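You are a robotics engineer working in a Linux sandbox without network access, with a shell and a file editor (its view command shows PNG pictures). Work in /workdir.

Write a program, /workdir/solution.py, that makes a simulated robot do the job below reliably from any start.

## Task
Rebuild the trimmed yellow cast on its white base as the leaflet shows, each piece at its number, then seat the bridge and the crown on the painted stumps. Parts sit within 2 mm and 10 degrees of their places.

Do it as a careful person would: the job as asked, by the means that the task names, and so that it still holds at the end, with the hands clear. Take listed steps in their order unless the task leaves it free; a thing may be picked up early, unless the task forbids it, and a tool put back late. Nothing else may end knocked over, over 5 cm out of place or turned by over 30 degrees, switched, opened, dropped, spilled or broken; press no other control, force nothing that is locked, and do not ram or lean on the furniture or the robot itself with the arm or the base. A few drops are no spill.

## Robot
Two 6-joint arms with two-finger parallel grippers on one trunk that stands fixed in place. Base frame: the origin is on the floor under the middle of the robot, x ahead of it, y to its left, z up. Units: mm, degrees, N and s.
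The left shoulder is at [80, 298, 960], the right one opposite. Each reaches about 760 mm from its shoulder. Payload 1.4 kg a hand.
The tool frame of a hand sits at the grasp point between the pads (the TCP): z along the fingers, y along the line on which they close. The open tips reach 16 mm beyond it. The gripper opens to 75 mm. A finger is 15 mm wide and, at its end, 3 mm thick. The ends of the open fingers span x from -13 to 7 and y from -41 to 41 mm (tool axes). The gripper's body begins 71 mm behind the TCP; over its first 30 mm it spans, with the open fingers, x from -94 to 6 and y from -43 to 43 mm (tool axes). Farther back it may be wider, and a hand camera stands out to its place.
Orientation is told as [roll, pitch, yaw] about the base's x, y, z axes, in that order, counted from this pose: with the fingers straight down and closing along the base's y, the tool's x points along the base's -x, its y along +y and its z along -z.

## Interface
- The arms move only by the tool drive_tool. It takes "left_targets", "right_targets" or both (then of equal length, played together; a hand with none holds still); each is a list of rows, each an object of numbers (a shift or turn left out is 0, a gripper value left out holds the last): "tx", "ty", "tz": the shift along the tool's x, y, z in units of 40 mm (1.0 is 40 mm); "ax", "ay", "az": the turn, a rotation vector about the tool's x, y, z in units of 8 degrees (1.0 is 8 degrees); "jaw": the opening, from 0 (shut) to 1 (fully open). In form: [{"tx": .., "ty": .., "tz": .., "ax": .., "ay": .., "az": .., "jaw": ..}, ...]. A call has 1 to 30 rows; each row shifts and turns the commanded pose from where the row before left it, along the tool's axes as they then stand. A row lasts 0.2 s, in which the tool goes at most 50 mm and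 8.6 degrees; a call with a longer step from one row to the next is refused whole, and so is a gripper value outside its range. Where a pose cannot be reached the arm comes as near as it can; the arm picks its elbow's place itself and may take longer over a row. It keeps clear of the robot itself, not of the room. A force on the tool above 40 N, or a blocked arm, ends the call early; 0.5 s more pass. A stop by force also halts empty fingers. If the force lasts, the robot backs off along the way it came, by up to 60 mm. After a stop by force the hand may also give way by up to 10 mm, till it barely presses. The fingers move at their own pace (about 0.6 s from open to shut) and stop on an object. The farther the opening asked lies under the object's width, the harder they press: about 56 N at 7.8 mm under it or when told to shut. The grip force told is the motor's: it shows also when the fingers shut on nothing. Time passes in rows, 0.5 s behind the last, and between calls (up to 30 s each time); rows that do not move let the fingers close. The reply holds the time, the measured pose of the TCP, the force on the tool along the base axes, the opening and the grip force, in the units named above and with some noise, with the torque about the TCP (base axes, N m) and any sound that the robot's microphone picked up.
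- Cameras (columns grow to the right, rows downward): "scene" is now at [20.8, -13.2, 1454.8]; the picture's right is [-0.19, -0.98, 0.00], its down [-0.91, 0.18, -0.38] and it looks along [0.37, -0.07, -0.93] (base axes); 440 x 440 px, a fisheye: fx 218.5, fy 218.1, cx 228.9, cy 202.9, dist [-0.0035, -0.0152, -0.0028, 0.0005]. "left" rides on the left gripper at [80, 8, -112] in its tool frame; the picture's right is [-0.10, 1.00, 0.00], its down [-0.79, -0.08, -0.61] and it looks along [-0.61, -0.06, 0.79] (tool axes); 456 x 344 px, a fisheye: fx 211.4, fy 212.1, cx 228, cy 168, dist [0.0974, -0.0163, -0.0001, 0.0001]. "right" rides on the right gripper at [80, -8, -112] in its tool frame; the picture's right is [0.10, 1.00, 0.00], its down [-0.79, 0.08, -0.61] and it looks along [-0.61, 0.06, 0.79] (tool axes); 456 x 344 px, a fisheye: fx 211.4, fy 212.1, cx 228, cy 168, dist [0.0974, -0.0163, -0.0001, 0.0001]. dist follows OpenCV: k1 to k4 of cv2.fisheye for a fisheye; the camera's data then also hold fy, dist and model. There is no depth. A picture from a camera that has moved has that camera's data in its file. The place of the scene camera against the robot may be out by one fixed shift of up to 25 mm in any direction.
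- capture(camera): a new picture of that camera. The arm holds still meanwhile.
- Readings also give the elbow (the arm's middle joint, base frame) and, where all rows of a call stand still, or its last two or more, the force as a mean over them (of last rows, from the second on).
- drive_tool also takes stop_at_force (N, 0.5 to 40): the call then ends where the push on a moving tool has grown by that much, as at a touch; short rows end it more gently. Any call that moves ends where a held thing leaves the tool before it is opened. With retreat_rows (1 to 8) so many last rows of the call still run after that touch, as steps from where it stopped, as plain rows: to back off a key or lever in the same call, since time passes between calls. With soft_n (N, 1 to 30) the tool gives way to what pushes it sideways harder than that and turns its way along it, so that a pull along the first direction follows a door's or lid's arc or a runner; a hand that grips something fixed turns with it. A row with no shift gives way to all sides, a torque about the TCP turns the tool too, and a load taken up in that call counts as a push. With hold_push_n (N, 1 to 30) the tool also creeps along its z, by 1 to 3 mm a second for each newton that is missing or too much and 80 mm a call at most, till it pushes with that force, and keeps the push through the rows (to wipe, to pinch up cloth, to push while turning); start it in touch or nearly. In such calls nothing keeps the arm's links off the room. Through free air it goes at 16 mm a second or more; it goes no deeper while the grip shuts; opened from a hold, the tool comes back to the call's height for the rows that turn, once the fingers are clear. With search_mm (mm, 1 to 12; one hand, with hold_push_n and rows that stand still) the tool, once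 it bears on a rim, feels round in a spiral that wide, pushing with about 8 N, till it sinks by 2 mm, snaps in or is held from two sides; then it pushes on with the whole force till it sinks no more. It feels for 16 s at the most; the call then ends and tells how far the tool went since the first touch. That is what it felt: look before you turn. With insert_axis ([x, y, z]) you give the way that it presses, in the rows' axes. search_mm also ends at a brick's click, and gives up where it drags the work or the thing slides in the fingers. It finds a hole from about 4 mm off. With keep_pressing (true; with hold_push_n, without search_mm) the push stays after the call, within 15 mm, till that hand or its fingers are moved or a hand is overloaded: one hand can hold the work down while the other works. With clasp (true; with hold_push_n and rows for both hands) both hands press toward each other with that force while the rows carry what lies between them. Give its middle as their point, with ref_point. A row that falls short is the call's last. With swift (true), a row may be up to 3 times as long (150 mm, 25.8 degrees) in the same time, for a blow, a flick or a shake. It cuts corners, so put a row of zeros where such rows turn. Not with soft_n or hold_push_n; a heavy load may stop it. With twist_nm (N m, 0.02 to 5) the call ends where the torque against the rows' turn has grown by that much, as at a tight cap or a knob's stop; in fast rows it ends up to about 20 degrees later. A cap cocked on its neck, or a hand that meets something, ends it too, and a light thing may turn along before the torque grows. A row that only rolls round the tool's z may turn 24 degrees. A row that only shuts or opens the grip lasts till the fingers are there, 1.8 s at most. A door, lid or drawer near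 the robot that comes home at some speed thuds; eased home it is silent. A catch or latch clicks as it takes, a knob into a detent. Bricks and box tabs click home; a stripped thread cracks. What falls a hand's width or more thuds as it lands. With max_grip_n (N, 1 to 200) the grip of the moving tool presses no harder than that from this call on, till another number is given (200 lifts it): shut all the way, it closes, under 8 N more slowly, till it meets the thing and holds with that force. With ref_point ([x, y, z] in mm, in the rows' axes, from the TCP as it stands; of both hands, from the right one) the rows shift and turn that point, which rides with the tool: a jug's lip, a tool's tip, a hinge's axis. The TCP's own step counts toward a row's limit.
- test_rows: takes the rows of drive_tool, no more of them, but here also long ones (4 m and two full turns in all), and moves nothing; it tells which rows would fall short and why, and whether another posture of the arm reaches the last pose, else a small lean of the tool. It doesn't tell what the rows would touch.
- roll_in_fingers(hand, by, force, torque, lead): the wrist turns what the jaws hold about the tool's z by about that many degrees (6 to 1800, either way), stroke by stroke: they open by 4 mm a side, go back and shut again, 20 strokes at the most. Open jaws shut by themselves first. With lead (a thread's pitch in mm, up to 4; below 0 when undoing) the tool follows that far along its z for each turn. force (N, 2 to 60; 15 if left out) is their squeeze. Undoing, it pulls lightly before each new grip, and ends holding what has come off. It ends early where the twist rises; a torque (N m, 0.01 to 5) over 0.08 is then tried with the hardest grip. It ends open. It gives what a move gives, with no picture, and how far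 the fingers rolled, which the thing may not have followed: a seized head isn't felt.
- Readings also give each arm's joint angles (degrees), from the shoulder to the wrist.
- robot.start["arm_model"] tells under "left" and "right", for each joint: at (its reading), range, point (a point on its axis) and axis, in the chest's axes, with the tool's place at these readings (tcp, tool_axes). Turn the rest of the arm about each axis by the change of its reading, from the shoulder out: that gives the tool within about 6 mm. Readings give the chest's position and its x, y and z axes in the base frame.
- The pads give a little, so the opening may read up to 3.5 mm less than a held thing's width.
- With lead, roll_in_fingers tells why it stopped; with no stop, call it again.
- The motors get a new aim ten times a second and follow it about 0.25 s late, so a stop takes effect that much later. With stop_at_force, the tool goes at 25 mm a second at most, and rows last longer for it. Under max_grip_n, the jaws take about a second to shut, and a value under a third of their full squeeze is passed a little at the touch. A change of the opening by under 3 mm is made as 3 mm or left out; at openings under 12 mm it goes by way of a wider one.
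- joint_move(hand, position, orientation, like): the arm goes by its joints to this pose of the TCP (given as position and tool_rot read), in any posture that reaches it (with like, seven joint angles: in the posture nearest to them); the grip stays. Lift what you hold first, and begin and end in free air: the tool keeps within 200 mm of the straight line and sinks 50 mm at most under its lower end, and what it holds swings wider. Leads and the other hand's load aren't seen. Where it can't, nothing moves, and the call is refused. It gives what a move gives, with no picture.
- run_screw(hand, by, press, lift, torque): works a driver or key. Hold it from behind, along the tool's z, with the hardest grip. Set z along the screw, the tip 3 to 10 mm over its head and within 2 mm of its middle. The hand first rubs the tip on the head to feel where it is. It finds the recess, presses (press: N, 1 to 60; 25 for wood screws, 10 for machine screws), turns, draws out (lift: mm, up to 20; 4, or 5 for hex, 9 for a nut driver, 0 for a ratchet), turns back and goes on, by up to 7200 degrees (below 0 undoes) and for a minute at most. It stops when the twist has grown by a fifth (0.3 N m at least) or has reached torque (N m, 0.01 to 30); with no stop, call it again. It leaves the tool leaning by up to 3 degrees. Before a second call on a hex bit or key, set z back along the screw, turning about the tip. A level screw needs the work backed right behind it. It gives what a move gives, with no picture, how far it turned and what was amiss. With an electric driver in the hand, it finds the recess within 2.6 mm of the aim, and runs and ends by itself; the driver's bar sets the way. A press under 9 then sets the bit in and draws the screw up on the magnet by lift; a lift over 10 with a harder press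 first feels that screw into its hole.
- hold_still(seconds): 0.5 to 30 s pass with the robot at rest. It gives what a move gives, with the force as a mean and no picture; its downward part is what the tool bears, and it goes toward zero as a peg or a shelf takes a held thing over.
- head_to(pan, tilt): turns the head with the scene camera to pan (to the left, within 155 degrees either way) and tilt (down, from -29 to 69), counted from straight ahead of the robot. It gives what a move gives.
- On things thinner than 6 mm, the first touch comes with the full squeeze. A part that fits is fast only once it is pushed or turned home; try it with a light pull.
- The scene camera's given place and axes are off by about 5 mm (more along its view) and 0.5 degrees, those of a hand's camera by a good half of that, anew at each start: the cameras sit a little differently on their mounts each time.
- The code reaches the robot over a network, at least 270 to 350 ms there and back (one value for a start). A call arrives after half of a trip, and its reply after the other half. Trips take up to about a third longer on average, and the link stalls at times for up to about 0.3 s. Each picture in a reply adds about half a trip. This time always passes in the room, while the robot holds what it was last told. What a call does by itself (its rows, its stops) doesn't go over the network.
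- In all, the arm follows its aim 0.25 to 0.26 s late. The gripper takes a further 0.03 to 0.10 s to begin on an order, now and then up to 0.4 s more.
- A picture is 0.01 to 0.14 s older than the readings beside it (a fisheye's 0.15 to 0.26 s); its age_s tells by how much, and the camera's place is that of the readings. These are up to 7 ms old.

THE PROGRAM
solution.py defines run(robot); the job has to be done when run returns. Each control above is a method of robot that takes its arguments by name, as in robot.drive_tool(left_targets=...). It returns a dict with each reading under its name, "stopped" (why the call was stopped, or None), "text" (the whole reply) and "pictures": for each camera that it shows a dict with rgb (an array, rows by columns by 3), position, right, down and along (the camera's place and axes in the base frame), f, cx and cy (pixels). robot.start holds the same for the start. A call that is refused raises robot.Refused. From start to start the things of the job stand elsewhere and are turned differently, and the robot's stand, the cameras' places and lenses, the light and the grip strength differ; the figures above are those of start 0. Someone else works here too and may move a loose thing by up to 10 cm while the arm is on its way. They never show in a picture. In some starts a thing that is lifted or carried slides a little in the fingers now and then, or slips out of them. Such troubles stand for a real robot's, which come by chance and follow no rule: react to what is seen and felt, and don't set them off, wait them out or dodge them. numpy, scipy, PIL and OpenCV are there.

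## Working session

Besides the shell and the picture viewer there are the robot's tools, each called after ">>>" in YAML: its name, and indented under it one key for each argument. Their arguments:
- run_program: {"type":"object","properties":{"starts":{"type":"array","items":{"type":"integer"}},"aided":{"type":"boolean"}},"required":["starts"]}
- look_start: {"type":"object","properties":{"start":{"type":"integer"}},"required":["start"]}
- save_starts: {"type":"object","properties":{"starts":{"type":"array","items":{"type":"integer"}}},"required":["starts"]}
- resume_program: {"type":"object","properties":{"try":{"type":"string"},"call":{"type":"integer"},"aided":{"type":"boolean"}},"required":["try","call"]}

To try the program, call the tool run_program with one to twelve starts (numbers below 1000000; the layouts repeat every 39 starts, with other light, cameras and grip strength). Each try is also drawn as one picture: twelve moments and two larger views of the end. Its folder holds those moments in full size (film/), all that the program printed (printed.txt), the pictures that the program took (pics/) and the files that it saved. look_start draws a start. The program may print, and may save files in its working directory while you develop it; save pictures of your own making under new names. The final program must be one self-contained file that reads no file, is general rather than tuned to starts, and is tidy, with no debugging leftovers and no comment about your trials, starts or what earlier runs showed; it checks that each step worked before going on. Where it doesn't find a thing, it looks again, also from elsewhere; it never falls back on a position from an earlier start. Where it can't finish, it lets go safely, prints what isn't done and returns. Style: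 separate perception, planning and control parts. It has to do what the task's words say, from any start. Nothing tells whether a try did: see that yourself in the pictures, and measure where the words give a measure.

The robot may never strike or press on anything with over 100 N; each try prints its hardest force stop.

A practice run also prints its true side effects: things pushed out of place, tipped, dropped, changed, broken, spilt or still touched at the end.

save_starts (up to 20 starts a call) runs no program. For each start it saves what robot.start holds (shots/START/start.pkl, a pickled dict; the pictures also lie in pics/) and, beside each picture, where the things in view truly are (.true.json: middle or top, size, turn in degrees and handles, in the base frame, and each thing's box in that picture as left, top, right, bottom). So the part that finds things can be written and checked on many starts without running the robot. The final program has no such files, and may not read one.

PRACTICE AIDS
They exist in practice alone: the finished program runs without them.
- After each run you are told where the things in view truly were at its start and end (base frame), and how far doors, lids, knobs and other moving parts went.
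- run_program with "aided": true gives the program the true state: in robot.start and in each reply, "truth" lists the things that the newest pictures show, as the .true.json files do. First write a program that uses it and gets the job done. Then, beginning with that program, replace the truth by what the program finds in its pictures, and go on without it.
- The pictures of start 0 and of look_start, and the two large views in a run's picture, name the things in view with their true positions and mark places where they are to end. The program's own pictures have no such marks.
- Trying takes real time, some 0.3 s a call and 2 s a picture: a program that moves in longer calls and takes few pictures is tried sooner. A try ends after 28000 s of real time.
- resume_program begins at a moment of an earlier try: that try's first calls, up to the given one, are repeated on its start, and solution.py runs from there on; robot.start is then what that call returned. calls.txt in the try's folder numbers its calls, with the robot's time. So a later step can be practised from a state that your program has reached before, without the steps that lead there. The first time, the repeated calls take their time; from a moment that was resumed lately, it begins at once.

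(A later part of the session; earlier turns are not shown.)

```bash
cd /workdir && cat src/80_run.py
```

```text
# ======================================================================================
# The job.
# ======================================================================================

class Job(Handler):
    def recover(self, trouble):
        """Draws the working hand clear after a step that went wrong, with its part if it still has it."""
        print("Trouble:", trouble)
        say(); budget() #DEV
        arm, hold = self.active, self.hold
        if arm is not None:
            arm.reset_command()
            if hold is not None and arm.opening < hold.opening - 3.5:
                self.hold = None
                self.room.lose(hold.part, arm.tool @ hold.pose)
            if self.hold is None and 3 < arm.opening < 45 and arm.jaw == 0:
                arm.set_fingers(arm.opening + 1.7, 4)
                arm.set_fingers(arm.opening + RELEASE_PLAY)
            lowest = apply(arm.tool, PAD_CORNERS if self.hold is None else hold.load)[:, 2].min()
            over_cast = self.room.from_rim(arm.tool[:3, 3]) < 25
            floor, self.cast_in_doubt = BENCH + (BASE_HEIGHT + 33 if over_cast else 48), self.cast_in_doubt or over_cast
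            if lowest < floor - 3:
                arm.rise(floor - lowest)
        if isinstance(trouble, BaseMoved):
            self.find_cast()
            self.room.map_heights()

    def persist(self, step, rounds, failure):
        """Takes a step until it works, drawing clear after each trouble."""
        trouble = None
        for _ in range(rounds):
            try:
                if trouble is not None:
                    self.recover(trouble)
                return step(trouble)
            except Hopeless:
                raise
            except (Trouble, self.robot.Refused) as error:
                trouble = error
        raise Hopeless("%s (%s)" % (failure, trouble))

    def get_ready(self):
        """Finds the base and the leaflet, calibrates the arms and finds the parts."""
        def find_base_and_arms(_):
            if self.active is not None:
                self.park(self.active)
            self.overview()
            self.calibrate()

        def find_parts(_):
            self.survey()
            self.find_parts()

        self.persist(find_base_and_arms, 4, "the base is not found")
        self.persist(find_parts, 3, "the bench cannot be surveyed")

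    def planner(self, part, *options):
        return Planner(part, self.room, [arm.calibration for arm in self.arms], *options)

    def carry_on(self, planner, must_stage):
        """Takes the held part to its seat, or to the bench for another grip. Returns whether it went to its seat."""
        hold = self.hold
        state = self.arms.index(hold.arm), hold.square_pose, hold.opening + 1, hold.arm.tool[:3, 3]
        try:
            stage = planner.dropping_place(*state) if hold.grip.rough else planner.destination(*state, must_stage)
        except NoGrip:
            if not planner.give:
                raise
            stage = planner.dropping_place(*state)
        if stage is None:
            self.insert()
        else:
            planner.staged.append(stage)
            self.put_down(stage)
        return stage is None

    def place(self, part):
        """Takes a part to its seat, changing the grip on the way or beginning again as often as need be.

        It is left for later if one of the parts before it turns out to be missing.
        """
        shunned, staged, failed, give, released, tried = [], [], [], 0.0, False, None

        def attempt(trouble):
            nonlocal give, released, tried
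            if isinstance(trouble, NoGrip):
                give = min(give + 0.7, 2.8)
                if self.hold is None and part in self.room.loose:
                    self.look_around(self.room.loose[part].middle)
            elif not isinstance(trouble, BaseMoved):
                failed.append(self.hold)
            stuck = isinstance(trouble, Stuck) or sum(hold is self.hold for hold in failed) > 1
            for _ in range(7):
                if released:
                    self.check_seat(part)
                    released = False
                    if part not in self.room.seated:
                        raise Trouble("the %s does not sit right" % part.name)
                elif self.cast_in_doubt and self.hold is None:
                    self.review()
                if self.hold is None and self.missing()[:1] != [part]:
                    return
                find = None if self.hold else self.locate(part)
                if find and tried and np.all(np.less(separation(find.pose, tried.pose), (12, 20))):
                    shunned.append(shunned[-1])
                planner = self.planner(part, shunned, staged, give)
                if find:
                    index, grip = planner.first_grip(find)
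                    shunned.append((index, grip.poses))
                    tried = find
                    self.pick(find, self.arms[index], grip)
                released = self.carry_on(planner, stuck and not find)
            raise Trouble("no grip on the %s has led to its seat" % part.name)

        self.persist(attempt, 20, "the %s is not seated" % part.name)

    def missing(self):
        return [part for part in PARTS if part not in self.room.seated]

    def review(self, _=None):
        """Looks over the cast from up to three sides, and checks anew the parts that are in doubt."""
        room = self.room
        for group in ((PIECES[1], PIECES[0], PIECES[2], BRIDGE), (PIECES[3], PIECES[4]), (PIECES[5], PIECES[6], CROWN)):
            parts = set_in_order(set(group) & set(room.seated))
            view = self.side_view(group[0]) if parts else None
            for part in parts:
                offset, score = fit_seated([view], room.base, part, room.seated)
                say('review', part.name[:5], fmt(to_twist(offset))[2], round(score, 2)) if not plainly_right(part, offset, score) else 0 #DEV
                if not plainly_right(part, offset, score):
                    self.check_seat(part)
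        self.cast_in_doubt = False

    def assemble(self):
        """Seats the parts in their order, and looks over the cast when its pieces are in and when all is."""
        for _ in range(3 * len(PARTS)):
            part = self.missing()[0]
            self.place(part)
            checkpoint(str(PARTS.index(part) + 1), self) if part in self.room.seated else 0 #DEV
            if not self.missing() or (part in PIECES and self.missing()[0] not in PIECES):
                self.persist(self.review, 3, "the cast cannot be looked over")
            if not self.missing():
                return
        raise Hopeless("the parts do not stay in place")

    def leave(self, _=None):
        """Puts down what is still held, and parks the arm."""
        if self.hold is not None:
            hold, planner = self.hold, self.planner(self.hold.part, [], [], 2.8)
            self.put_down(planner.dropping_place(self.arms.index(hold.arm), hold.square_pose, hold.opening + 1, hold.arm.tool[:3, 3]))
        if self.active is not None:
            self.park(self.active)


def run(robot):
    job = Job(robot)
    try:
        job.get_ready()
        job.assemble()
    except Hopeless as trouble:
        print("Given up:", trouble)
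    try:
        job.persist(job.leave, 3, "the arm cannot be parked")
    except Hopeless as trouble:
        print("Given up:", trouble)
    missing = [part.name for part in job.missing()]
    print("Not in place: " + ", ".join(missing) if missing else "The cast is rebuilt, with the bridge and the crown on it.")
```

```bash
cd /workdir && cat src/70_job.py
```

```text
# ======================================================================================
# Control: getting to know the bench.
# ======================================================================================

class Workplace:
    """The two arms and what is known of the bench. One arm works while the other is parked."""

    READY = np.array([0.0, -12, 112, 72, 90, 0])
    PARKED = np.array([0.0, -38, 91, 42, 90, 0])

    def __init__(self, robot):
        self.robot = robot
        self.arms = [Arm(robot, hand) for hand in ("left", "right")]
        self.room = Room()
        self.active = None

    def travel(self, arm, goal, load=None):
        if self.active not in (None, arm):
            self.park(self.active)
        self.active = arm
        opening = arm.jaw * FULL_OPENING if load is None else arm.opening
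        waypoints = route(arm.calibration, self.room, arm.joints, goal, opening, load)
        if waypoints is None:
            legs = [route(arm.calibration, self.room, *ends, opening, load) for ends in ((arm.joints, self.READY), (self.READY, goal))]
            note(kind='noway',state=pickle.dumps((arm.calibration,self.room,arm.joints,goal,opening,load))) if len([e for e in LOG if e['kind']=='noway'])<2 else 0; say('via ready') #DEV
            if any(leg is None for leg in legs):
                raise Trouble("no clear way for the %s arm" % arm.hand)
            waypoints = np.vstack(legs)
        arm.glide(waypoints, 42 if load is None else 24, rest=2)

    def park(self, arm):
        self.travel(arm, self.PARKED)
        self.active = None

    def view(self, arm, ignore=None, steadiness=(1e-3, 1e-3)):
        """Takes a picture with a hand's camera; the fingers and the loose parts, but for one, may hide things in it."""
        picture = arm.look()
        parts = [(part.shape, find.pose) for part, find in self.room.loose.items() if part is not ignore]
        return View(picture, picture.camera, [(fingers(arm.opening), arm.tool)] + parts, information(*steadiness))

    def with_cast(self, view):
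        """That view, with the base and what sits on it as one more body that hides things."""
        return in_frame(view, np.eye(4), [(cast_shape(tuple(self.room.seated)), self.room.base)])

    def overview(self):
        """Parks the arms, and finds the base and the leaflet roughly with the head's camera."""
        for arm in self.arms:
            arm.reset_command()
            arm.glide(self.PARKED)
        for pan, tilt in ((0, 58), (20, 50), (-20, 66)):
            self.robot.head_to(pan=pan, tilt=tilt)
            picture = Picture(self.robot.capture(camera="scene")["pictures"]["scene"])
            centre = find_white_disc(picture, (500, 0), (300, 400))
            if centre is not None:
                self.room.base = shift(*centre[:2], BENCH + BASE_HEIGHT)
                self.room.leaflet = find_leaflet([picture], centre, 300, (-90, 90))
            if self.room.leaflet is not None:
                return
        raise Trouble("the base or the leaflet is not to be seen")

    def calibrate(self):
        """Shows each arm the base, and its own fingers, until their places are known."""
        sightings, pictures = [], []
        for arm in self.arms:
            tried, own, gains = [], [], []
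            for _ in range(14):
                seen = sum(s.calibration is arm.calibration for s in sightings)
                arm.jaw = 0.0 if seen > 1 and arm.calibration.fingers else 1.0
                tried.append(calibration_posture(arm.calibration, self.room, arm.jaw * FULL_OPENING, tried, seen > 1))
                self.travel(arm, tried[-1])
                own.append(arm.look())
                if arm.jaw:
                    sight_fingers(arm.calibration, own)
                own[-1].camera = arm.calibration.camera(arm.joints)
                view = View(own[-1], own[-1].camera, [(fingers(arm.opening), arm.tool)])
                fit = find_base(view, self.room.base[:3, 3], 25 if seen else 60)
                if fit is None:
                    continue
                gains.append(white_gains(view.picture, fit.pose))
                sightings.append(Sighting(arm.calibration, view, fit))
                base, misfit = calibrate(sightings)
                self.room.leaflet = shift(*(base - self.room.base)[:3, 3]) @ self.room.leaflet
                self.room.base = base
                if sum(s.calibration is arm.calibration for s, m in zip(sightings, misfit) if m < 9) >= 7:
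                    break
            else:
                raise Trouble("the %s camera does not see the base well" % arm.hand)
            arm.calibration.white = np.median(gains, 0)
            pictures += [(arm, picture.balanced(arm.calibration.white)) for picture in own]
            for owner, picture in pictures:
                picture.camera = owner.calibration.camera(picture.joints)
            leaflet = find_leaflet([p for _, p in pictures], self.room.leaflet[:3, 3], 60, heading(self.room.leaflet) + np.array([-8, 8]))
            if leaflet is not None:
                self.room.leaflet, self.room.leaflet_doubt = leaflet, 8.0 if arm is self.arms[-1] else 15.0
        for _, picture in pictures:
            self.room.survey.add(picture)

    def survey(self, turned=0.0):
        """Looks over the bench in front of the leaflet with both hands' cameras."""
        middle = apply(inverse(self.room.leaflet), self.room.base[:3, 3])[0]
        targets = [apply(self.room.leaflet, (middle + x, y, 0)) for x, y in ((-170, -260), (-170, -90), (0, -90), (0, -270), (190, -260), (190, -90))]
        for arm in sorted(self.arms, key=lambda arm: arm is not self.active):
            arm.jaw = 0.0
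            for target in targets:
                outward = unit((target - arm.kinematics.root) * [1, 1, 0])
                side = unit(apply(turn("z", turned), -0.45 * outward) + [0, 0, 1])
                joints, _ = posture_toward(arm.calibration, self.room, target, (200, 240, 290), lambda sides: -sides @ side, 25)
                if joints is not None:
                    self.travel(arm, joints)
                    self.room.survey.add(arm.look())

    def close_view(self, point, cost, ignore=None, steadiness=(2.5, 1.0)):
        """A near view of a point from the side that costs least, or None; cost rates unit vectors toward the camera."""
        options = [(arm, *posture_toward(arm.calibration, self.room, point, (100, 120, 145, 180), cost, 14)) for arm in self.arms]
        arm, joints, _ = min(options, key=lambda option: option[2] + 0.12 * (option[0] is not self.active))
        if joints is None:
            return None
        arm.jaw = 0.0
        self.travel(arm, joints)
        return self.view(arm, ignore, steadiness)

    def recognise(self, parts, views, point):
        """The likely finds at a point, on whatever may bear a part there; parts known elsewhere are less likely."""
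        survey, racks = self.room.survey, self.room.survey.racks()
        on_rack, near_rack = racks[cell_of(point)], cv2.dilate(np.uint8(racks), disc(5))[cell_of(point)]
        bearers = [(True, BENCH + RACK_TOP), (False, BENCH), (False, BENCH + RACK_TOP)] if near_rack else [(False, BENCH)]
        if near_rack and not on_rack:
            bearers[:2] = bearers[1::-1]
        if point[2] > self.room.base[2, 3]:
            bearers = [(False, self.room.base[2, 3])]
        finds = []
        for racked, floor in bearers:
            along = survey.rack_heading(point) if racked else None
            yaws = range(0, 360, 12) if along is None else (along, along + 180)
            finds += [replace(find, score=find.score - 0.1 * (find.part in self.room.loose))
                      for find in identify(parts, views, point, racked, floor, yaws)
                      if find.part is not CROWN or along is None or find.pose[:2, 0] @ turn("z", along)[:2, 0] > 0]
            if max((find.score for find in finds), default=0) > 1.0:
                break
        return sorted(finds, key=lambda find: -find.score)

    def examine(self, parts, point, least=SURE):
        """Looks at a spot from several sides, until it is plain which of the parts lies there and how.

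        A view that belies a good find is set aside once, since something may have been in its way.
        """
        views, sides, finds = [], [], []
        while len(sides) < 4:
            faces = finds[0].unseen_faces(sides) if finds else []
            view = self.close_view(point, lambda d: np.abs(d[..., 2] - 0.65) + sum(np.maximum(d @ side - 0.4, 0) for side in sides)
                                   + (3 * np.maximum(0.7 - np.max([d @ face for face in faces], 0), 0) if faces else 0))
            if view is None:
                break
            self.room.survey.add(view.picture)
            sides.append(unit(view.camera[:3, 3] - point))
            newer = self.recognise(parts, views + [self.with_cast(view)], point)
            note(kind='examine',views=[(np.uint8(np.clip(v.picture.rgb,0,255)),v.camera,v.picture.opening,v.others[0][1]) for v in [view]],point=point,racked=bool(newer) and newer[0].racked,finds=[(f.part.name,f.pose,f.score) for f in newer],count=len(views),parts=[p.name for p in parts]) #DEV
            if not newer or newer[0].score < least - (0.15 if views else 0.35):
                if finds and finds[0].score > SURE and len(sides) == len(views) + 1:
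                    continue
                return None
            views.append(self.with_cast(view))
            finds, point = newer, newer[0].middle
            rivals = [find.score for find in finds if find.part is not finds[0].part or separation(find.pose, finds[0].pose)[1] > 40]
            plain = finds[0].score - max(rivals, default=0) > 0.08
            if len(views) > 1 and (plain if finds[0].part in PIECES else finds[0].racked or (plain and not finds[0].unseen_faces(sides))):
                break
        if not finds or finds[0].score < least:
            return None
        return replace(finds[0], sure=finds[0].score > SURE).turned_like(self.room.last_seen.get(finds[0].part))

    def survey_around(self, point, radius):
        """Looks at the bench around a point from several sides, in place of what was known of it."""
        pictures = []
        for arm in sorted(self.arms, key=lambda arm: arm is not self.active):
            arm.jaw = 0.0
            for _ in range(3):
                sides = [unit(picture.camera[:3, 3] - point) for picture in pictures]
                joints, _ = posture_toward(arm.calibration, self.room, point, (190, 230, 270), lambda d: (
                    2 * np.abs(d[..., 2] - 0.85) + sum(6 * np.maximum(d @ side - 0.75, 0) for side in sides)), 30)
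                if joints is not None and len(pictures) < 5:
                    self.travel(arm, joints)
                    pictures.append(arm.look())
        self.room.survey.forget(point, radius)
        for picture in pictures:
            self.room.survey.add(picture)

    def find_parts(self, middle=np.zeros(3), radius=np.inf, apart=14, least=SURE):
        """Within a radius: keeps the finds that the survey bears out, and examines the spots apart from them for missing parts."""
        def explains(find, material, spot, margin=14):
            reach = np.linalg.norm(apply(find.pose, find.part.hull)[:, :2] - spot[:2], axis=1).min()
            return reach < (margin if material == find.part.material else 1.4 * margin * (material == "porcelain"))

        def within(point, border):
            return np.linalg.norm((point - middle)[:2]) < radius - border

        room = self.room
        spots = [(material, spot) for material in ("yellow", "porcelain") for spot in room.survey.spots(material)
                 if within(spot, 0) and room.from_rim(spot) > -8 and room.from_leaflet(spot) + room.leaflet_doubt > 8]
        note(kind='spots',spots=list(spots)) #DEV
        for part, find in list(room.loose.items()):
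            if within(find.middle, 15) and not any(explains(find, *spot) for spot in spots if spot[0] == part.material):
                room.lose(part, find.pose)
        settled = list(room.seated)
        while spots:
            missing = [part for part in PARTS if part not in room.loose and part not in room.seated]
            spots = [spot for spot in spots if not any(explains(find, *spot, apart) for find in room.loose.values())
                     and any(part.material == spot[0] for part in missing)]
            room.map_heights([spot for _, spot in spots])
            if spots:
                material, spot = spots.pop(0)
                parts = [part for part in PARTS if part.material == material and part not in settled]
                find = self.examine(parts if least == SURE else [part for part in parts if part in missing], spot, least)
                earlier = find and room.loose.get(find.part)
                if earlier and np.linalg.norm(earlier.middle - find.middle) > 20:
                    settled.append(find.part)
                    spots.append((material, earlier.middle))
                if find and (not earlier or find.part in settled):
                    room.loose[find.part] = find
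        room.map_heights()

    def find_cast(self):
        """Finds the base anew, near where it was."""
        room = self.room
        for half, distances in ((40, (150, 190)), (130, (230, 280)), (130, (190, 240))):
            for arm in sorted(self.arms, key=lambda arm: arm is not self.active):
                joints, _ = posture_toward(arm.calibration, room, room.base[:3, 3], distances, lambda sides: -sides[..., 2], 35)
                if joints is not None:
                    self.travel(arm, joints)
                    view = self.view(arm)
                    fit = track_base(view, room.base, room.seated)
                    fit = fit if shows_base(fit, room.seated) else find_base(view, room.base[:3, 3], half, room.seated)
                    if fit is not None:
                        room.base = shift(*fit.pose[:2, 3], BENCH + BASE_HEIGHT) @ turn("z", heading(fit.pose))
                        return
        raise Trouble("the base is not to be seen")

    def look_around(self, point):
        """Renews what is known of the bench and of the parts around a point."""
        point = np.r_[point[:2], BENCH]
        self.survey_around(point, 135)
        self.find_parts(point, 135)

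    def search_base(self, part):
        """Looks for a piece that has come to lie on the base."""
        view = self.close_view(self.room.base[:3, 3], lambda d: -3 * d[..., 2]) if part in PIECES else None
        if view is not None:
            fit = follow_base(view, self.room.base, self.room.seated, 3.5)
            for spot in strays(view, fit.pose if fit.support > 0.3 else self.room.base, self.room.seated):
                find = None if part in self.room.loose else self.examine([part], spot)
                if find:
                    self.room.loose[part] = find
            self.room.map_heights()

    def survey_anew(self, turns):
        say('survey anew') #DEV
        self.room.survey = Survey()
        self.find_cast()
        for turned in turns:
            self.survey(turned)
        self.find_parts()

    def seek(self, part):
        """Looks for a part near where it last was, close by the others, and all over the bench from other sides."""
        last = self.room.last_seen[part][:3, 3] if part in self.room.last_seen else None
        steps = [] if last is None else [lambda: self.look_around(last)]
        steps.insert(0 if last is not None and self.room.from_rim(last) < 0 else 1, lambda: self.search_base(part))
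        steps.append(lambda: self.find_parts(apart=6))
        for turns in ((40, -40), (0, 80, -80)):
            steps += [functools.partial(self.survey_anew, turns), lambda: self.find_parts(apart=4, least=0.68)]
        for step in steps:
            step()
            if part in self.room.loose:
                return self.room.loose[part]
        raise Hopeless("the %s is not to be found" % part.name)
```

```bash
cd /workdir && cat src/75_handling.py
```

```text
# ======================================================================================
# Control: picking parts up, putting them down and seating them.
# ======================================================================================

@dataclass
class Hold:
    """A part in a hand: the grip that was meant, its pose in the tool's frame, and the opening that was read on it."""
    arm: Arm
    find: Find
    grip: Grips
    pose: np.ndarray
    opening: float
    doubt: float

    @property
    def part(self):
        return self.find.part

    @property
    def square_pose(self):
        return squared(self.pose, self.grip.poses)

    @property
    def load(self):
        return apply(self.pose, self.part.hull)

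    @property
    def foot(self):
        """The middle of the part's lower end, in the tool's frame."""
        return apply(self.pose, (0, 0, -self.part.foot))

    def tool_for(self, pose):
        return pose @ inverse(self.pose)


class Aim:
    """How far a held part's foot may truly be from where it is seen, given where it came to bear.

    Places are in the seat's frame, with z the height over being home. The sight of the foot errs
    mostly along the line of sight, and a little to the near side; a landing beside the hole tells
    by how much, unless it is on a neighbour. Now and then the part has also slid unseen.
    """

    def __init__(self, hold, seated, sight):
        part = hold.part
        self.entry, self.window = part.entry, 1.0 if part.foot else 0.75
        points = np.vstack([part.shape.points, apply(inverse(hold.pose), finger_points(hold.opening + 1))])
        perches = landing_heights(part, seated, points, level_grid((0, 0), 10, 0.5, 0)) - part.entry
        self.perches = perches, ndimage.maximum_filter(perches, 5)
        random, count = np.random.default_rng(0), 12000
        errors = random.normal(size=(count, 1)) * hold.doubt * sight + random.normal(size=(count, 3)) * (0.5, 0.5, 0.4)
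        kind = random.random((count, 1))
        slides = random.normal((0, 0, -1.5), (1.2, 0.6, 2.0), (count, 3))
        self.errors = 1.3 * sight + errors * np.where(kind < 0.2, 2.0, 1.0) + slides * (kind > 0.9)
        self.belief = np.ones(count) / count
        self.lead, self.landings, self.hollow = np.zeros(2), [], not part.foot

    @property
    def place(self):
        """Where the foot had best be seen as it meets the hole."""
        marks = np.arange(-6, 6.1, 0.2)
        chances = ndimage.gaussian_filter(np.histogram2d(*-self.errors[:, :2].T, marks, weights=self.belief)[0], 3)
        cell = np.unravel_index(chances.argmax(), chances.shape)
        return np.r_[marks[list(cell)] + 0.1, self.entry - self.belief @ self.errors[:, 2]]

    def weigh(self, seen):
        """The belief after the foot was seen to bear somewhere."""
        true = seen + self.errors
        over = np.exp(-(np.linalg.norm(true[:, :2], axis=1) / (self.window + 0.15)) ** 4)
        height = true[:, 2] - self.entry
        perch, most = (ndimage.map_coordinates(perches, (true[:, :2].T + 10) / 0.5, order=1, mode="nearest") for perches in self.perches)
        on_top = np.exp(-2 * (height - perch) ** 2) / 2.5 + np.exp(-2 * (height - np.clip(height, 0, most)) ** 2) / (2.5 + 2 * most)
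        sunk = ((height < 0) & (true[:, 2] > -0.8)) / (self.entry + 0.8)
        belief = self.belief * (over * (0.75 * sunk + 0.25 * on_top) + (1 - over) * (0.8 * on_top + 0.02 * sunk)
                                + 0.02 * (height > 0) + 1e-4)
        return belief / belief.sum()

    def height(self, seen):
        """How high over its home the part likely is."""
        return seen[2] + self.weigh(seen) @ self.errors[:, 2]

    def drop(self, seen):
        """The share of its entry by which a hollow part is lower than in all its landings; it cannot get so low but over its stump."""
        return (min(self.landings) - seen[2]) / self.entry if self.hollow and self.landings and abs(seen[1]) < 4 else 0.0

    def entered(self, seen):
        return self.height(seen) < self.entry - 1.0 or self.drop(seen) > 0.75

    def well_in(self, seen):
        """Whether the part is likely so far in that it can be let go."""
        true = seen + self.errors
        inside = (np.linalg.norm(true[:, :2], axis=1) < self.window + 0.8) & (true[:, 2] < 0.65 * self.entry)
        return self.weigh(seen) @ inside > 0.65 or self.drop(seen) > 0.9

    def missed(self, seen, aimed):
        self.landings += [seen[2]] * int(self.drop(seen) <= 0.75)
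        self.lead = np.clip(0.8 * self.lead + 0.3 * np.clip(aimed[:2] - seen[:2], -2, 2), -2, 2)
        self.belief = self.weigh(seen)


class Handler(Workplace):
    GRIP_FORCE = 25.0
    # The arms sag, so that the fingers meet a floor about this much higher than they are read to.
    USUAL_TOUCH = 1.7

    def __init__(self, robot):
        super().__init__(robot)
        self.hold = None
        self.cast_in_doubt = False

    def in_sight(self, find, camera):
        eye = camera[:3, 3]
        return find.floor is not None and self.room.hidden(lowest_seen(find.part, find.pose, find.floor, eye), eye, find.part) < 3

    def clear_view(self, arm, find, older=None):
        """A view of a loose part. Where something may be in the way, an older view serves, or else one from higher up."""
        for _ in range(3 * (not find.tied)):
            if self.in_sight(find, arm.calibration.camera(arm.joints)):
                break
            if older is not None:
                return older
            arm.rise(15)
        return replace(self.view(arm, find.part), shaded=True)

    def sight(self, view, find, across, up, yaw=2.0, toppled=False):
        """Fits a loose part that may be off by those spreads, or even have toppled, to a view.

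        Returns its find, and its pose as this very view has it. For a tied part that does not show, the base tells that.
        """
        frame = np.eye(4)
        if find.tied:
            frame, up = self.base_in(view, self.room.base, (find.part.shape, find.pose), 3.5) @ inverse(self.room.base), 0.5
            view = in_frame(view, frame)
            if not self.in_sight(find, view.camera):
                return find, frame @ find.pose
        view = self.with_cast(view)
        options = []
        for reach in (0, 3 + 2 * across, 18):
            patch = Patch(find.seen_in(view), find.part.material, middle_of(np.vstack(find.lumps())), reach)
            options.append(refit(find, [view], [patch], across, up, 0.4, 0.3 if find.part is CROWN else yaw))
            seen, fit = max(options, key=lambda item: item[0].score - 0.008 * np.sum((item[0].middle - find.middle) ** 2) / across ** 2)
            if reach and seen.score > 0.8 and fit.support > 0.45:
                break
        shot(self.active, view, 'sight', [(find.part, fit.pose)], score=seen.score, support=fit.support, d=change_between(find.pose, fit.pose), guess=find, first=yaw>2) #DEV
        if seen.score < 0.55 or fit.support < (0.2 if seen.score > 0.8 else 0.35) or (toppled and lies_otherwise(seen, view)):
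            self.room.lose(find.part, find.pose)
            raise Trouble("the %s is not where it was" % find.part.name)
        self.room.loose[find.part] = seen
        return seen, frame @ turned_to(fit.pose, seen.pose, find.part.middle)

    def tie(self, find):
        """Ties the find of a part on or by the base to it, in a view of both."""
        outward = unit((find.middle - self.room.base[:3, 3]) * [1, 1, 0]) * (not on_base(find.floor))
        view = self.close_view(find.middle, lambda d: -2 * d[..., 2] - d @ outward, find.part, (1e-3, 1e-3))
        return find if view is None else self.sight(view, replace(find, tied=True), 5, 0.5, 5.0)[0]

    def locate(self, part):
        find = self.room.loose.get(part) or self.seek(part)
        return self.tie(find) if find.floor is not None and on_base(find.floor) else find

    def feel_floor(self, arm, find, tool, width):
        """Touches down beside a part with the open fingers, if there is room, to learn the height of what bears it."""
        if find.floor is None:
            return None
        drop = tip_heights(tool, width) - find.floor
        tool = lifted(tool, -drop)
        body, tips = self.room.clearance(lifted(tool, 4), width + play_on(find.floor), find.part)
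        roomy = body > 11 and tips > 1 and arm.kinematics.margin(arm.calibration.joints_for(tool)) > 2
        if not ((roomy or drop < 3) and arm.lower(tool)):
            return None
        off = tip_heights(arm.tool, width) - find.floor + 0.3
        if off > 8:
            self.room.lose(find.part, find.pose)
            raise Trouble("the fingers do not get down beside the %s" % find.part.name)
        return off

    def pick(self, find, arm, grip):
        """Takes a part with a grip and lifts it clear."""
        part, rise = find.part, hover_rise(find.pose @ grip.poses, find.part, find.pose)
        if not on_base(find.floor):
            hidden = not self.in_sight(find, lifted(find.pose @ grip.poses, rise) @ arm.calibration.mount)
            find = self.tie(find) if hidden and self.room.from_rim(find.middle) < 35 else replace(find, tied=False)
        arm.jaw = (grip.widths + play_on(find.floor)) / FULL_OPENING
        self.travel(arm, arm.calibration.joints_for(lifted(find.pose @ grip.poses, rise)))
        arm.reset_command()
        view = self.clear_view(arm, find)
        planned, (find, pose) = find, self.sight(view, find, 5, 2.5, 5.0)
        if np.any(np.greater(separation(planned.pose, find.pose), (12, 15))):
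            raise Trouble("the %s has been moved" % part.name)
        floor = -np.inf if find.floor is None else find.floor

        def goal():
            tool = pose @ grip.poses
            tool = turned_to(tool, arm.tool, PAD_MIDDLE) if separation(tool, arm.tool)[1] < 3.5 else tool
            return lifted(tool, max(0, floor + 0.6 - tip_heights(tool, grip.widths)))

        for _ in range(3):
            arm.slide(lifted(goal(), rise - 10))
            view = self.clear_view(arm, find, view)
            _, pose = self.sight(view, find, 2.5, 2.0)
            if np.linalg.norm(arm.miss(goal(), PAD_MIDDLE)[:2]) < 1 + play_on(find.floor) / 7:
                break
        off = self.feel_floor(arm, find, goal(), grip.widths)
        floor += self.USUAL_TOUCH if off is None else off
        # The crown is too small to show its own height.
        spreads = (2.5, 2.0) if off is None and part is not CROWN else (1.5, 0.6)
        if not find.tied:
            find = find.on_floor(floor, pose, view.camera[:3, 3])
            view = self.clear_view(arm, find, view)
            find, pose = self.sight(view, find, 3, spreads[1] - 0.1)
        arm.slide(goal(), 5)
        closing = unit(arm.tool[:3, 1] * [1, 1, 0])
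        axes = np.array([closing, np.cross(closing, (0, 0, 1)), (0, 0, 1)])
        allowed = np.array([2.0, 1.4, 1.2] if part in PIECES and lean(find.pose) < 1 else [2.0, 1.2, 0.8])
        for tries in range(9):
            view = self.clear_view(arm, find, view)
            _, pose = self.sight(view, find, *spreads)
            miss = arm.miss(goal(), PAD_MIDDLE)
            excess = np.abs(axes @ miss[:3] / allowed).max()
            if excess < 1 + 0.15 * tries or tries == 8:
                break
            arm.nudge(miss, PAD_MIDDLE, (1, 1, 1.5, 0.25, 0.25, 0.25))
        if excess > 2.2:
            raise Trouble("the fingers do not get to the %s" % part.name)
        before = arm.tool #DEV
        self.room.lose(part, find.pose)
        self.cast_in_doubt |= on_base(find.floor)
        for force, rows, excess in ((5.0, 7, 5.0), (self.GRIP_FORCE, 3, 4.0 if grip.rough else 1.5)):
            light = arm.opening #DEV
            arm.set_fingers(0, rows, max_grip_n=force)
            if not (2 if grip.rough else grip.widths - 4) < arm.opening < grip.widths + excess:
                say('miss', part.name, 'w', round(grip.widths, 1), light, arm.opening, force) #DEV
                raise Trouble("the fingers do not hold the %s as meant" % part.name)
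        say('pick', part.name, arm.hand, 'R' * grip.rough, 'tilt', round(np.degrees(np.arcsin(arm.tool[2, 0]))), 'T' * find.tied, 'off', off and round(off, 1), 'tries', tries, (axes@miss[:3]).round(1), 'w', round(grip.widths, 1), light, arm.opening, 'F', arm.reply[arm.hand + '_grip_force'], 'sc %.2f' % find.score, 'sank', fmt(change_between(before, arm.tool))[:3]) #DEV
        self.hold = Hold(arm, find, grip, squared(inverse(arm.tool) @ pose, grip.poses), arm.opening, 2.5 if off is None else 1.2)
        arm.rise(13, 4)
        arm.rise(24 - 10 * (not find.racked))
        self.hold.pose = self.watch_hold(self.view(arm))

    def watch_hold(self, view, cast=None):
        """Checks the held part in a view. Returns its pose in the tool's frame."""
        hold = self.hold
        if hold.arm.opening < hold.opening - 3.5:
            raise Trouble("the %s has left the fingers" % hold.part.name)
        if hold.grip.rough:
            return hold.pose
        bodies = [] if cast is None else [(cast_shape(tuple(self.room.seated)), cast)]
        local = in_frame(replace(view, shaded=True), hold.arm.tool, bodies)
        fit, score, slid = track_held(local, hold.part, hold.pose, -hold.arm.tool[2, :3])
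        shot(hold.arm, view, 'held', [(hold.part, hold.arm.tool @ fit.pose)], cast=cast, seated=list(self.room.seated), score=score, support=fit.support, held=hold.pose, d=change_between(hold.pose, fit.pose)) #DEV
        if slid:
            say('slid', fmt(change_between(hold.pose, fit.pose))) #DEV
            hold.pose, hold.doubt = fit.pose, 2.5
        return fit.pose

    def let_go(self, play):
        """Eases the grip off so that nothing is flung, opens the fingers by some play, and draws them up."""
        hold, self.hold = self.hold, None
        hold.arm.relax()
        hold.arm.set_fingers(0, 5, max_grip_n=2)
        note(kind='eased', was=hold.opening, now=hold.arm.opening, force=hold.arm.reply[hold.arm.hand + '_grip_force']) #DEV
        hold.arm.set_fingers(hold.opening + 2.5, 4)
        hold.arm.set_fingers(hold.opening + 1 + play, max_grip_n=self.GRIP_FORCE)
        hold.arm.rise(hover_rise(hold.arm.tool, hold.part, hold.arm.tool @ hold.pose))

    def put_down(self, pose):
        """Sets the held part on the bench at a pose, and takes the hand's weight off it before letting go."""
        hold, arm = self.hold, self.hold.arm
        rest, pose = pose, poised(hold.part, pose)
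        self.travel(arm, arm.calibration.joints_for(lifted(hold.tool_for(pose), 28)), hold.load)
        arm.reset_command()
        self.watch_hold(self.view(arm))
        hold.pose = hold.square_pose
        arm.slide(lifted(hold.tool_for(pose), 7))
        if not arm.lower(hold.tool_for(shift(*(arm.tool @ hold.pose - pose)[:2, 3], 0) @ pose)):
            raise Trouble("the %s does not meet the bench" % hold.part.name)
        point = hold.load[apply(arm.tool, hold.load)[:, 2].argmin()]
        free = lifted(turned_to(arm.tool, hold.tool_for(pose), point), 1.3)
        for tries in range(6):
            miss = arm.miss(free, point)
            if abs(miss[2]) < 0.9 + 0.1 * tries and np.linalg.norm(miss[3:5]) < 0.6 + 0.1 * tries:
                break
            arm.nudge(miss, point, (0.1, 0.1, 1, 1, 1, 0.1))
        reached = arm.tool @ hold.pose
        say('put', round(lean(pose)), pose[2, :2].round(1), tries, fmt(change_between(pose, arm.tool @ hold.pose)), miss[2].round(1)) #DEV
        self.let_go(PICK_PLAY - 2)
        self.room.lose(hold.part, reached)
        if any(rest[2, :3] @ other[2, :3] > 0.9999 for other in hold.part.rests):
            self.check_rest(arm, Find(hold.part, rest).moved_to(reached))

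    def check_rest(self, arm, find):
        """Makes sure that a part stays as it was put down. Porcelain may tumble on the spot, which shows only from the sides."""
        seen = None if find.part in PIECES else self.examine([find.part], find.middle)
        tumbled = seen is not None and seen.pose[2, :3] @ find.pose[2, :3] < 0.85
        self.room.loose[find.part] = seen if tumbled else find
        self.room.map_heights()
        if find.part in PIECES:
            self.sight(self.clear_view(arm, find), find, 3, 2.5, 5.0, toppled=True)

    def base_in(self, view, guess, body, play):
        """The base's pose as a view has it, in which one more body may hide it."""
        fit = follow_base(in_frame(view, np.eye(4), [body]), guess, self.room.seated, play)
        note(kind='base', support=fit.support, evidence=fit.evidence, d=change_between(guess, fit.pose)) #DEV
        if fit.support < 0.5:
            shot(self.active, view, 'lost', [], cast=guess, seated=list(self.room.seated), support=fit.support) #DEV
            raise BaseMoved("the base is not where it was")
        return fit.pose

    def watch_seat(self, base, play=2.5):
        """Looks at the held part and the base. Returns the base's pose as this view has it, and the part's in the tool."""
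        hold, view = self.hold, self.view(self.hold.arm)
        base = self.base_in(view, base, (hold.part.shape, hold.arm.tool @ hold.pose), play)
        return base, self.watch_hold(view, base)

    def approach_seat(self, beside):
        """Brings the held part to just over a place beside its seat. Returns what watch_seat does."""
        hold, arm, part = self.hold, self.hold.arm, self.hold.part
        hover = Planner.SEAT_HOVER + part.foot - part.seat[2, 3]
        over = self.room.base @ part.seat @ shift(*beside, hover)
        self.travel(arm, arm.calibration.joints_for(hold.tool_for(over)), hold.load)
        arm.reset_command()
        base, held = self.watch_seat(self.room.base, 4.0)
        if separation(base, self.room.base)[0] > 6:
            self.room.base = shift(*base[:2, 3], BENCH + BASE_HEIGHT) @ turn("z", heading(base))
        for height in (part.entry + 13, part.entry + 4):
            for _ in range(3):
                before, goal = hold.pose, part.seat @ shift(*beside, height)
                arm.slide(base @ goal @ inverse(held), 6)
                base, held = self.watch_seat(base)
                miss = arm.miss(base @ goal @ inverse(held), hold.foot)
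                if np.linalg.norm(miss[:2]) < 3 and np.linalg.norm(miss[3:]) < 2.5 and hold.pose is before:
                    break
        return base, held

    def insert(self):
        """Touches the held part down beside its seat, pecks it in and presses it home."""
        hold, arm, part = self.hold, self.hold.arm, self.hold.part
        beside = landing_beside(part, self.room.seated)
        base, held = self.approach_seat(beside)

        def seen():
            return apply(inverse(base @ part.seat) @ arm.tool @ held, (0, 0, -part.foot)) + [0, 0, part.foot]

        sight = unit((inverse(base @ part.seat) @ arm.tool)[:3, :3] @ (hold.foot - arm.calibration.mount[:3, 3]))
        aim, aimed, bearing, pose = Aim(hold, self.room.seated, sight), np.r_[beside, part.entry], False, hold.pose
        line = '' #DEV
        first = base
        for _ in range(12):
            if np.any(np.greater(separation(first, base), 5)):
                break
            arm.peck(arm.miss(base @ part.seat @ shift(*aimed + [*aim.lead, 0]) @ inverse(held), hold.foot), hold.foot, bearing)
            base, held = self.watch_seat(base)
            if hold.pose is not pose:
                aim, pose = Aim(hold, self.room.seated, sight), hold.pose
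            bearing = True
            line += ' %s' % seen().round(1) #DEV
            if np.linalg.norm(seen()[:2]) > 12:
                break
            if aim.entered(seen()):
                for force in (6, 11, 16):
                    before = seen()[2]
                    arm.press(force, hold.foot)
                    base, held = self.watch_seat(base)
                    line += ' P%s' % seen().round(1) #DEV
                    if force > 6 and (aim.height(seen()) < 0.8 or before - seen()[2] < 0.4):
                        break
                if aim.well_in(seen()):
                    say('in', line, 'aim', aim.place.round(1), 'h %.1f' % aim.height(seen()), fmt(to_twist(inverse(base @ part.seat) @ arm.tool @ held))[3:]) #DEV
                    return self.let_go(RELEASE_PLAY - 1)
                aim.missed(seen(), seen())
                arm.relax()
                arm.rise(aim.place[2] + 3 - seen()[2], 4)
                base, held = self.watch_seat(base)
                bearing = False
            else:
                aim.missed(seen(), aimed)
            aimed = aim.place
        say('out', line) #DEV
        raise Stuck("the %s does not go in" % part.name)

    def side_view(self, part, others=()):
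        """A near, low view of a part's seat in which the base shows well, from another side than the other views."""
        room, seat = self.room, self.room.base @ part.seat
        point, others = apply(seat, (0, 0, 4)), list(others)
        for _ in range(3):
            sides = [unit(view.camera[:3, 3] - point) for view in others]
            view = self.close_view(point, lambda d: 2 * np.abs(d[..., 2] - 0.5) + 0.7 * np.maximum(0.7 + d @ seat[:3, 1], 0)
                                   + 3 * np.maximum(-0.55 - d @ seat[:3, 0], 0) * (part in PIECES[1:])
                                   + sum(2 * np.maximum(d @ side - 0.5, 0) for side in sides), None, (1e-3, 1e-3))
            if view is None:
                raise Trouble("no arm can look at the seat of the %s" % part.name)
            with contextlib.suppress(BaseMoved):
                self.base_in(view, room.base, (part.shape, seat), 3.5)
                return view
            others.append(view)
        raise BaseMoved("the base is not where it was")

    def push_home(self, part):
        """Presses on top of a part in its seat with the shut fingers."""
        room, corners = self.room, part.shape.corners
        top = np.r_[0, 0, corners[np.linalg.norm(corners[:, :2], axis=1) < 6, 2].max()]
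        tools = upright_tool(*(a.ravel() for a in np.meshgrid(np.arange(0, 360, 15), np.arange(-40, 21, 8))))
        points = np.c_[np.clip(-40 * tools[:, 2, 0], -5, 6), np.zeros(len(tools)), np.full(len(tools), 16.0)]
        tools[:, :3, 3] = apply(room.base @ part.seat, top) - np.einsum("nij,nj->ni", tools[:, :3, :3], points)
        costs = reach_costs([arm.calibration for arm in self.arms], tools, (0, 25)) + 2 * (1 + tools[:, 2, 2])
        add_crowding(room, part, costs, tools, np.zeros(len(tools)), -0.5, 2.5)
        index, best = np.unravel_index(costs.argmin(), costs.shape)
        if not np.isfinite(costs[index, best]):
            raise Trouble("no hand can press on the %s" % part.name)
        arm, tool, base = self.arms[index], inverse(room.base) @ tools[best], room.base
        arm.jaw = 0.0
        self.travel(arm, arm.calibration.joints_for(lifted(base @ tool, 25)))
        arm.reset_command()
        for height in (12, 7):
            base = follow_base(self.view(arm), base, set_in_order(room.seated + [part]), 3).pose
            arm.slide(lifted(base @ tool, height))
        if arm.lower(base @ tool):
            arm.press(12, points[best], 0.6)
            arm.relax()
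        arm.rise(25)

    def check_seat(self, part):
        """Makes sure that a part sits right, pressing it home if it is high; else it counts as loose again."""
        room, views, pushes = self.room, [], 0
        while True:
            views.append(self.side_view(part, views))
            offset, score = fit_seated(views, room.base, part, room.seated)
            shot(self.active, views[-1], 'check', [(part, room.base @ part.seat @ offset)], cast=room.base, seated=list(room.seated), score=score, d=to_twist(offset)) #DEV
            say('check', fmt(to_twist(offset))[2:], round(score, 2)) #DEV
            if (plainly_right(part, offset, score) or (len(views) > 1 and sits_right(offset, score))
                    or (pushes and sits_right(offset, score, 1.8, least=0.75))):
                room.seated = set_in_order(room.seated + [part])
                return
            if len(views) > 1:
                if not sits_right(offset, score, part.entry - 1, 15, 0.68) or pushes == 2:
                    break
                self.push_home(part)
                views, pushes = [], pushes + 1
        room.seated = [other for other in room.seated if other is not part]
        room.lose(part, room.base @ part.seat)
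        if sits_right(offset, score, np.inf, 180):
            room.loose[part] = Find(part, room.base @ part.seat @ offset, floor=None, tied=True)
```

```bash
cd /workdir && cat src/60_arm.py; python dev/t_dump.py 059_start91 655 672 crown | cut -c1-220 | head -50
```

```text
# ======================================================================================
# Control: one arm.
# ======================================================================================

class Arm:
    """Moves an arm along paths of joints, making up for their softness, friction and play."""

    STIFFNESS = np.array([80, 80, 80, 10, 10, 10.0])
    LAG = np.array([0.30, 0.72, 0.62, 0.55, 0.42, 0.40])
    SAG = np.array([0.0, 0.12, 0.08, -0.03, 0.0, 0.0])
    PLAY = np.array([0.24, 0.0, 0.0, 0.0, 0.05, 0.04])
    LEAST_STEP = np.array([0.18, 0.35, 0.40, 0.40, 0.32, 0.22])
    SCATTER = np.array([0.16, 0.17, 0.22, 0.17, 0.14, 0.12])

    def __init__(self, robot, hand):
        self.robot, self.hand = robot, hand
        self.calibration = Calibration(hand)
        self.kinematics = self.calibration.kinematics
        self.jaw = 1.0
        self.joints = None
        self.discords = []
        self._read(robot.start)
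        self.command = self.kinematics.forward(self.motors)

    def _read(self, reply, passed=()):
        """Takes the motors' angles; the joints trail them through their play."""
        axes = Rotation.from_euler("xyz", reply[self.hand + "_tool_rot"], degrees=True).as_matrix()
        self.motors = self.kinematics.solve(make_pose(axes @ FINGERS_DOWN[:3, :3], reply[self.hand + "_position"]))
        joints = self.motors if self.joints is None else self.joints
        for command in passed:
            joints = np.clip(joints, command - self.LAG - self.PLAY, command + self.LAG + self.PLAY)
        self.joints = np.clip(joints, self.motors - self.PLAY, self.motors + self.PLAY)
        self.opening = reply[self.hand + "_width"]
        self.reply = reply

    @property
    def tool(self):
        return self.calibration.tool(self.joints)

    @property
    def relaxed(self):
        """The command under which no joint is pulled from where it is."""
        return self.motors - self.SAG

    def reset_command(self):
        """Makes the commanded pose known again, by commanding the pose that is read."""
        command = self.kinematics.forward(self.relaxed)
        angles = Rotation.from_matrix(command[:3, :3] @ FINGERS_DOWN[:3, :3]).as_euler("xyz", degrees=True)
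        try:
            self._read(self.robot.joint_move(hand=self.hand, position=command[:3, 3].tolist(), orientation=angles.tolist()))
        except self.robot.Refused:
            say('REFUSED', self.motors.round()) #DEV
            if np.abs(self.kinematics.solve(self.command) - self.motors).max() < 2:
                return
        self.command = command

    def look(self):
        """Takes a picture. Its camera's place, less its steady offset from the readings, tells where the arm has settled."""
        picture = Picture(self.robot.capture(camera=self.hand)["pictures"][self.hand], self.calibration.white)
        tool = picture.camera @ inverse(self.calibration.nominal_mount)
        self.discords.append((self.kinematics.forward(self.motors) - tool)[:3, 3])
        motors = self.kinematics.solve(shift(*np.median(self.discords[-15:], 0)) @ tool)
        self.motors, self.joints = motors, np.clip(self.joints, motors - self.PLAY, motors + self.PLAY)
        picture.joints, picture.opening = self.joints, self.opening
        picture.camera = self.calibration.camera(self.joints)
        return picture

    def send(self, commands, **options):
        """Plays commanded joints, a row each, or more where the step is too long."""
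        poses = [self.command]
        for pose in self.kinematics.forward(self.kinematics.limited(np.asarray(commands), 3)):
            count = int(np.max(np.divide(separation(poses[-1], pose), (48, 8.2)))) + 1
            poses += [between(poses[-1], pose, (k + 1) / count) for k in range(count)]
        for first in range(0, len(poses) - 1, 30):
            batch, rows = poses[first:first + 31], []
            for last, pose in zip(batch, batch[1:]):
                twist = to_twist(inverse(last) @ pose)
                steps = np.r_[twist[:3] / 40, np.degrees(twist[3:]) / 8].tolist()
                rows.append(dict(zip(("tx", "ty", "tz", "ax", "ay", "az"), steps), jaw=self.jaw))
            was = self.motors #DEV
            reply = self.robot.drive_tool(**{self.hand + "_targets": rows}, **options)
            self._read(reply, () if reply["stopped"] else self.kinematics.solve(np.array(batch)))
            self.command = batch[-1]
            note(kind='send', hand=self.hand, by=sys._getframe(1).f_code.co_name, was=was, now=self.motors, commands=self.kinematics.solve(np.array(batch))) #DEV
            if 'short' in reply['text']: say('SHORT', reply['text'][reply['text'].index('short')-60:][:160]) #DEV
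            if reply["stopped"]:
                self.reset_command()
                kind = Blocked if "blocked" in reply["stopped"] else Trouble
                raise kind("the %s arm was stopped: %s" % (self.hand, reply["stopped"]))

    def led(self, path):
        """The commands that draw the joints along a path, and the one that lets them rest at its end."""
        steps = np.diff(np.vstack([self.joints, path]), axis=0)
        share = np.abs(steps).max(1, keepdims=True) / (np.abs(steps).max(1).sum() + 1e-9)
        ways = np.tanh((steps / (share + 1e-9) / 0.2) ** 3)
        ends = path[-1] + self.PLAY * ways[-1] + (self.motors - self.joints) * (1 - np.abs(ways[-1]))
        return list(path + (self.LAG + self.PLAY) * ways + (self.motors - self.joints) * (1 - np.abs(ways)) - self.SAG), ends - self.SAG

    def paced(self, waypoints, speed):
        """Rows along straight stretches of joints, starting and ending gently; speed is in mm a row."""
        corners = np.vstack([self.joints, waypoints])
        fine = np.vstack([np.linspace(a, b, 12, endpoint=False) for a, b in zip(corners, corners[1:])] + [corners[-1:]])
        poses = self.kinematics.forward(fine)
        moves = np.linalg.norm(np.diff(poses[:, :3, 3], axis=0), axis=1)
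        turns = Rotation.from_matrix(poses[1:, :3, :3] @ poses[:-1, :3, :3].transpose(0, 2, 1)).magnitude()
        way = np.r_[0, np.cumsum(np.maximum(moves / speed, np.degrees(turns) / min(7.0, speed / 3)) + 1e-9)]
        count = int(np.ceil(way[-1])) + 2
        pace = np.minimum(1, np.minimum(np.arange(1, count + 1), np.arange(count, 0, -1)) / 3)
        marks = np.cumsum(pace) / pace.sum() * way[-1]
        return np.array([np.interp(marks, way, column) for column in fine.T]).T

    def glide(self, waypoints, speed=38, rest=1):
        if np.abs(self.kinematics.solve(self.command) - self.motors).max() > 7:
            self.reset_command()
        commands, end = self.led(self.paced(np.atleast_2d(waypoints), speed))
        self.send(commands + commands[-1:] + [end] * rest)

    def line_to(self, pose):
        return self.calibration.joints_for(np.array([between(self.tool, pose, f) for f in np.linspace(0, 1, 7)[1:]]))

    def slide(self, pose, speed=8):
        """Moves the tool straight to a pose, as far as the joints allow."""
        self.glide(self.kinematics.limited(self.line_to(pose)), speed)

    def rise(self, height, speed=7):
        self.slide(shift(0, 0, height) @ self.tool, speed)

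    def relax(self):
        self.send([self.relaxed])

    def lower(self, pose):
        """Lowers the tool gently to about a pose, until it bears on something. Returns whether it does."""
        self.slide(shift(0, 0, -2) @ pose, 4)
        while self.tool[2, 3] > pose[2, 3] - 12:
            height = self.tool[2, 3]
            self.slide(make_pose(pose[:3, :3], (*pose[:2, 3], height - 5)), 4)
            note(kind='lower',z=height-pose[2,3],moved=height-self.tool[2,3]) #DEV
            if height - self.tool[2, 3] < 1.8:
                return True
        return False

    def set_fingers(self, opening, rows=3, **options):
        self.jaw = float(np.clip(opening / FULL_OPENING, 0, 1))
        self.send([self.kinematics.solve(self.command)] * rows, **options)

    def jacobian(self, point):
        return self.kinematics.jacobian(self.joints + self.calibration.offsets(self.joints), point)

    def load(self, force, point):
        """What to add to a command so that a point of the tool pushes down with a force (N)."""
        return np.degrees(np.degrees(self.jacobian(point)[2]) / 1000 * -force / self.STIFFNESS)

    def miss(self, pose, point):
        """The shift (mm) and the turn (degrees) that a point of the tool lacks to be at a pose."""
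        change = change_between(self.tool @ shift(*point), pose @ shift(*point))
        return np.r_[change[:3], np.degrees(change[3:])]

    def small_step(self, change, point, weights, moving=(0, 0, 0, 0, 0, 0)):
        """The joints' step that best gives a point of the tool a small shift (mm) and turn (degrees).

        A joint either sticks or slips by some tenths of a degree, so only those move that help,
        besides those that are moving anyway. The first joint has too much play to be of use.
        """
        jacobian, wanted = np.asarray(weights)[:, None] * self.jacobian(point), np.asarray(weights) * change
        best = (np.inf, np.zeros(6))
        for chosen in itertools.product((False,), *[(False, True)] * 5):
            chosen = np.logical_or(chosen, moving)
            columns, step = jacobian[:, chosen], np.zeros(6)
            step[chosen] = np.linalg.solve(columns.T @ columns + 0.05 * np.eye(chosen.sum()), columns.T @ wanted)
            doubt = np.hypot(0.7 * self.SCATTER, np.maximum(self.LEAST_STEP - np.abs(step), 0)) * (chosen & ~np.array(moving, bool))
            spread = jacobian * doubt * np.array([1, 1, 0 if any(moving) else 1, 1, 1, 1])[:, None]
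            cost = ((wanted - jacobian @ step) ** 2).sum() + (spread ** 2).sum()
            if cost < best[0]:
                best = (cost, step)
        return best[1]

    def stepped(self, step):
        """The commands that draw the joints by a small step, and that let them rest there."""
        way = np.sign(step)
        rest = np.where(way == 0, self.motors, self.joints + step + self.PLAY * way) - self.SAG
        return rest + self.LAG * way, rest

    def nudge(self, change, point, weights):
        """One small step toward a shift and a turn of a point of the tool."""
        drawn, rest = self.stepped(self.small_step(change, point, weights))
        self.send([(self.relaxed + drawn) / 2] + [drawn] * 3 + [rest])

    def peck(self, change, point, bearing):
        """Moves a point of the tool over a surface and sets it down with a light push; the shoulder does the lifting."""
        shoulder = np.eye(6)[1]
        step = self.small_step(change, point, (1, 1, 3, 0.25, 0.25, 0.25), shoulder)
        up = shoulder / self.jacobian(point)[2, 1]
        lead = np.sign(up) * self.LAG
        drawn, rest = self.stepped(step * (1 - shoulder))
        landing = rest + step * shoulder - lead
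        rows = [self.relaxed + 2 * up + lead] * 2 if bearing else []
        high = step * shoulder + 2 * up + lead if bearing else 0
        self.send(rows + [drawn + high] * 2 + [rest + high] + [landing - 1.5 * up] * 2
                  + [landing + self.load(force, point) for force in (1.5, 3, 3, 3)])

    def press(self, force, point, shake=1.0):
        """Pushes down at a point of the tool, and shakes the wrist a little so that nothing jams."""
        load = self.load(force, point)
        pushing = self.relaxed + load * min(1, 7.5 / np.abs(load).max())
        sways = [(0, 0, 0, *shake * size * np.array([np.cos(a), np.sin(a), np.cos(2 * a)]))
                 for a, size in zip(np.arange(8) * np.pi / 2, (1, 1, 1, 1, 0.7, 0.7, 0.4, 0.4))]
        with contextlib.suppress(Blocked):
            self.send([(self.relaxed + pushing) / 2, pushing] + [pushing + sway for sway in sways] + [pushing])
655 held tip [494.4  43.8 822.3] seen [491.9  42.  816. ] ([491.0, 41.0, 819.0], 27.0, 2)
656 peck cmd [-0.   1.6  0.5  0.9 -0.   1.5] got [ 0.  -0.2  0.3  0.4  0.4  1.3]
657 held tip [492.9  45.1 822.3] seen [490.4  43.7 816.4] ([490.0, 43.0, 819.0], 29.0, 2)
658 peck cmd [-0.   1.7  0.5  0.3 -0.4  2.1] got [ 0.1 -0.2  0.5 -0.6  0.1  2. ]
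659 held tip [494.5  43.  822.3] seen [492.   41.2 816.4] ([491.0, 40.0, 819.0], 30.0, 2)
660 peck cmd [-0.   1.7  0.5  0.4 -0.4 -1.9] got [ 0.  -0.1  0.2 -0.1  0.  -1.7]
661 held tip [493.3  44.  822.4] seen [491.2  43.6 817.3] ([490.0, 41.0, 819.0], 29.0, 2)
662 peck cmd [ 0.   1.7  0.5  0.4 -0.6  1. ] got [ 0.1  0.4  0.5 -0.3 -0.4  1.1]
663 held tip [490.7  43.2 816.1] seen [488.6  41.3 810.1] ([488.0, 41.0, 813.0], 30.0, 1)
664 press cmd [ 0.   2.   1.1  0.6 -1.1 -0.4] got [-0.  -0.1  0.5 -0.5 -0.1  0.1]
665 held tip [490.6  42.5 814.7] seen [488.4  41.  808.9] ([488.0, 40.0, 812.0], 29.0, 1)
666 press cmd [ 0.   3.7  2.   1.1 -1.7 -0.3] got [ 0.   0.   0.2 -0.1  0.   0.1]
667 held tip [490.1  42.4 813.9] seen [487.9  40.6 808.1] ([488.0, 40.0, 812.0], 30.0, 0)
668 relax cmd [ 0.   3.7  1.9  1.2 -1.2 -0. ] got [ 0.1 -0.  -0.2 -0.1  0.3  0.1]
669 set_fingers cmd [-0.1 -0.1  0.1  0.1 -0.3 -0.1] got [-0.  -0.2 -0.2 -0.   0.1  0.1]
672 set_fingers cmd [ 0.  -0.1 -0.  -0.   0.   0. ] got [ 0. -0.  0. -0.  0.  0.]
```

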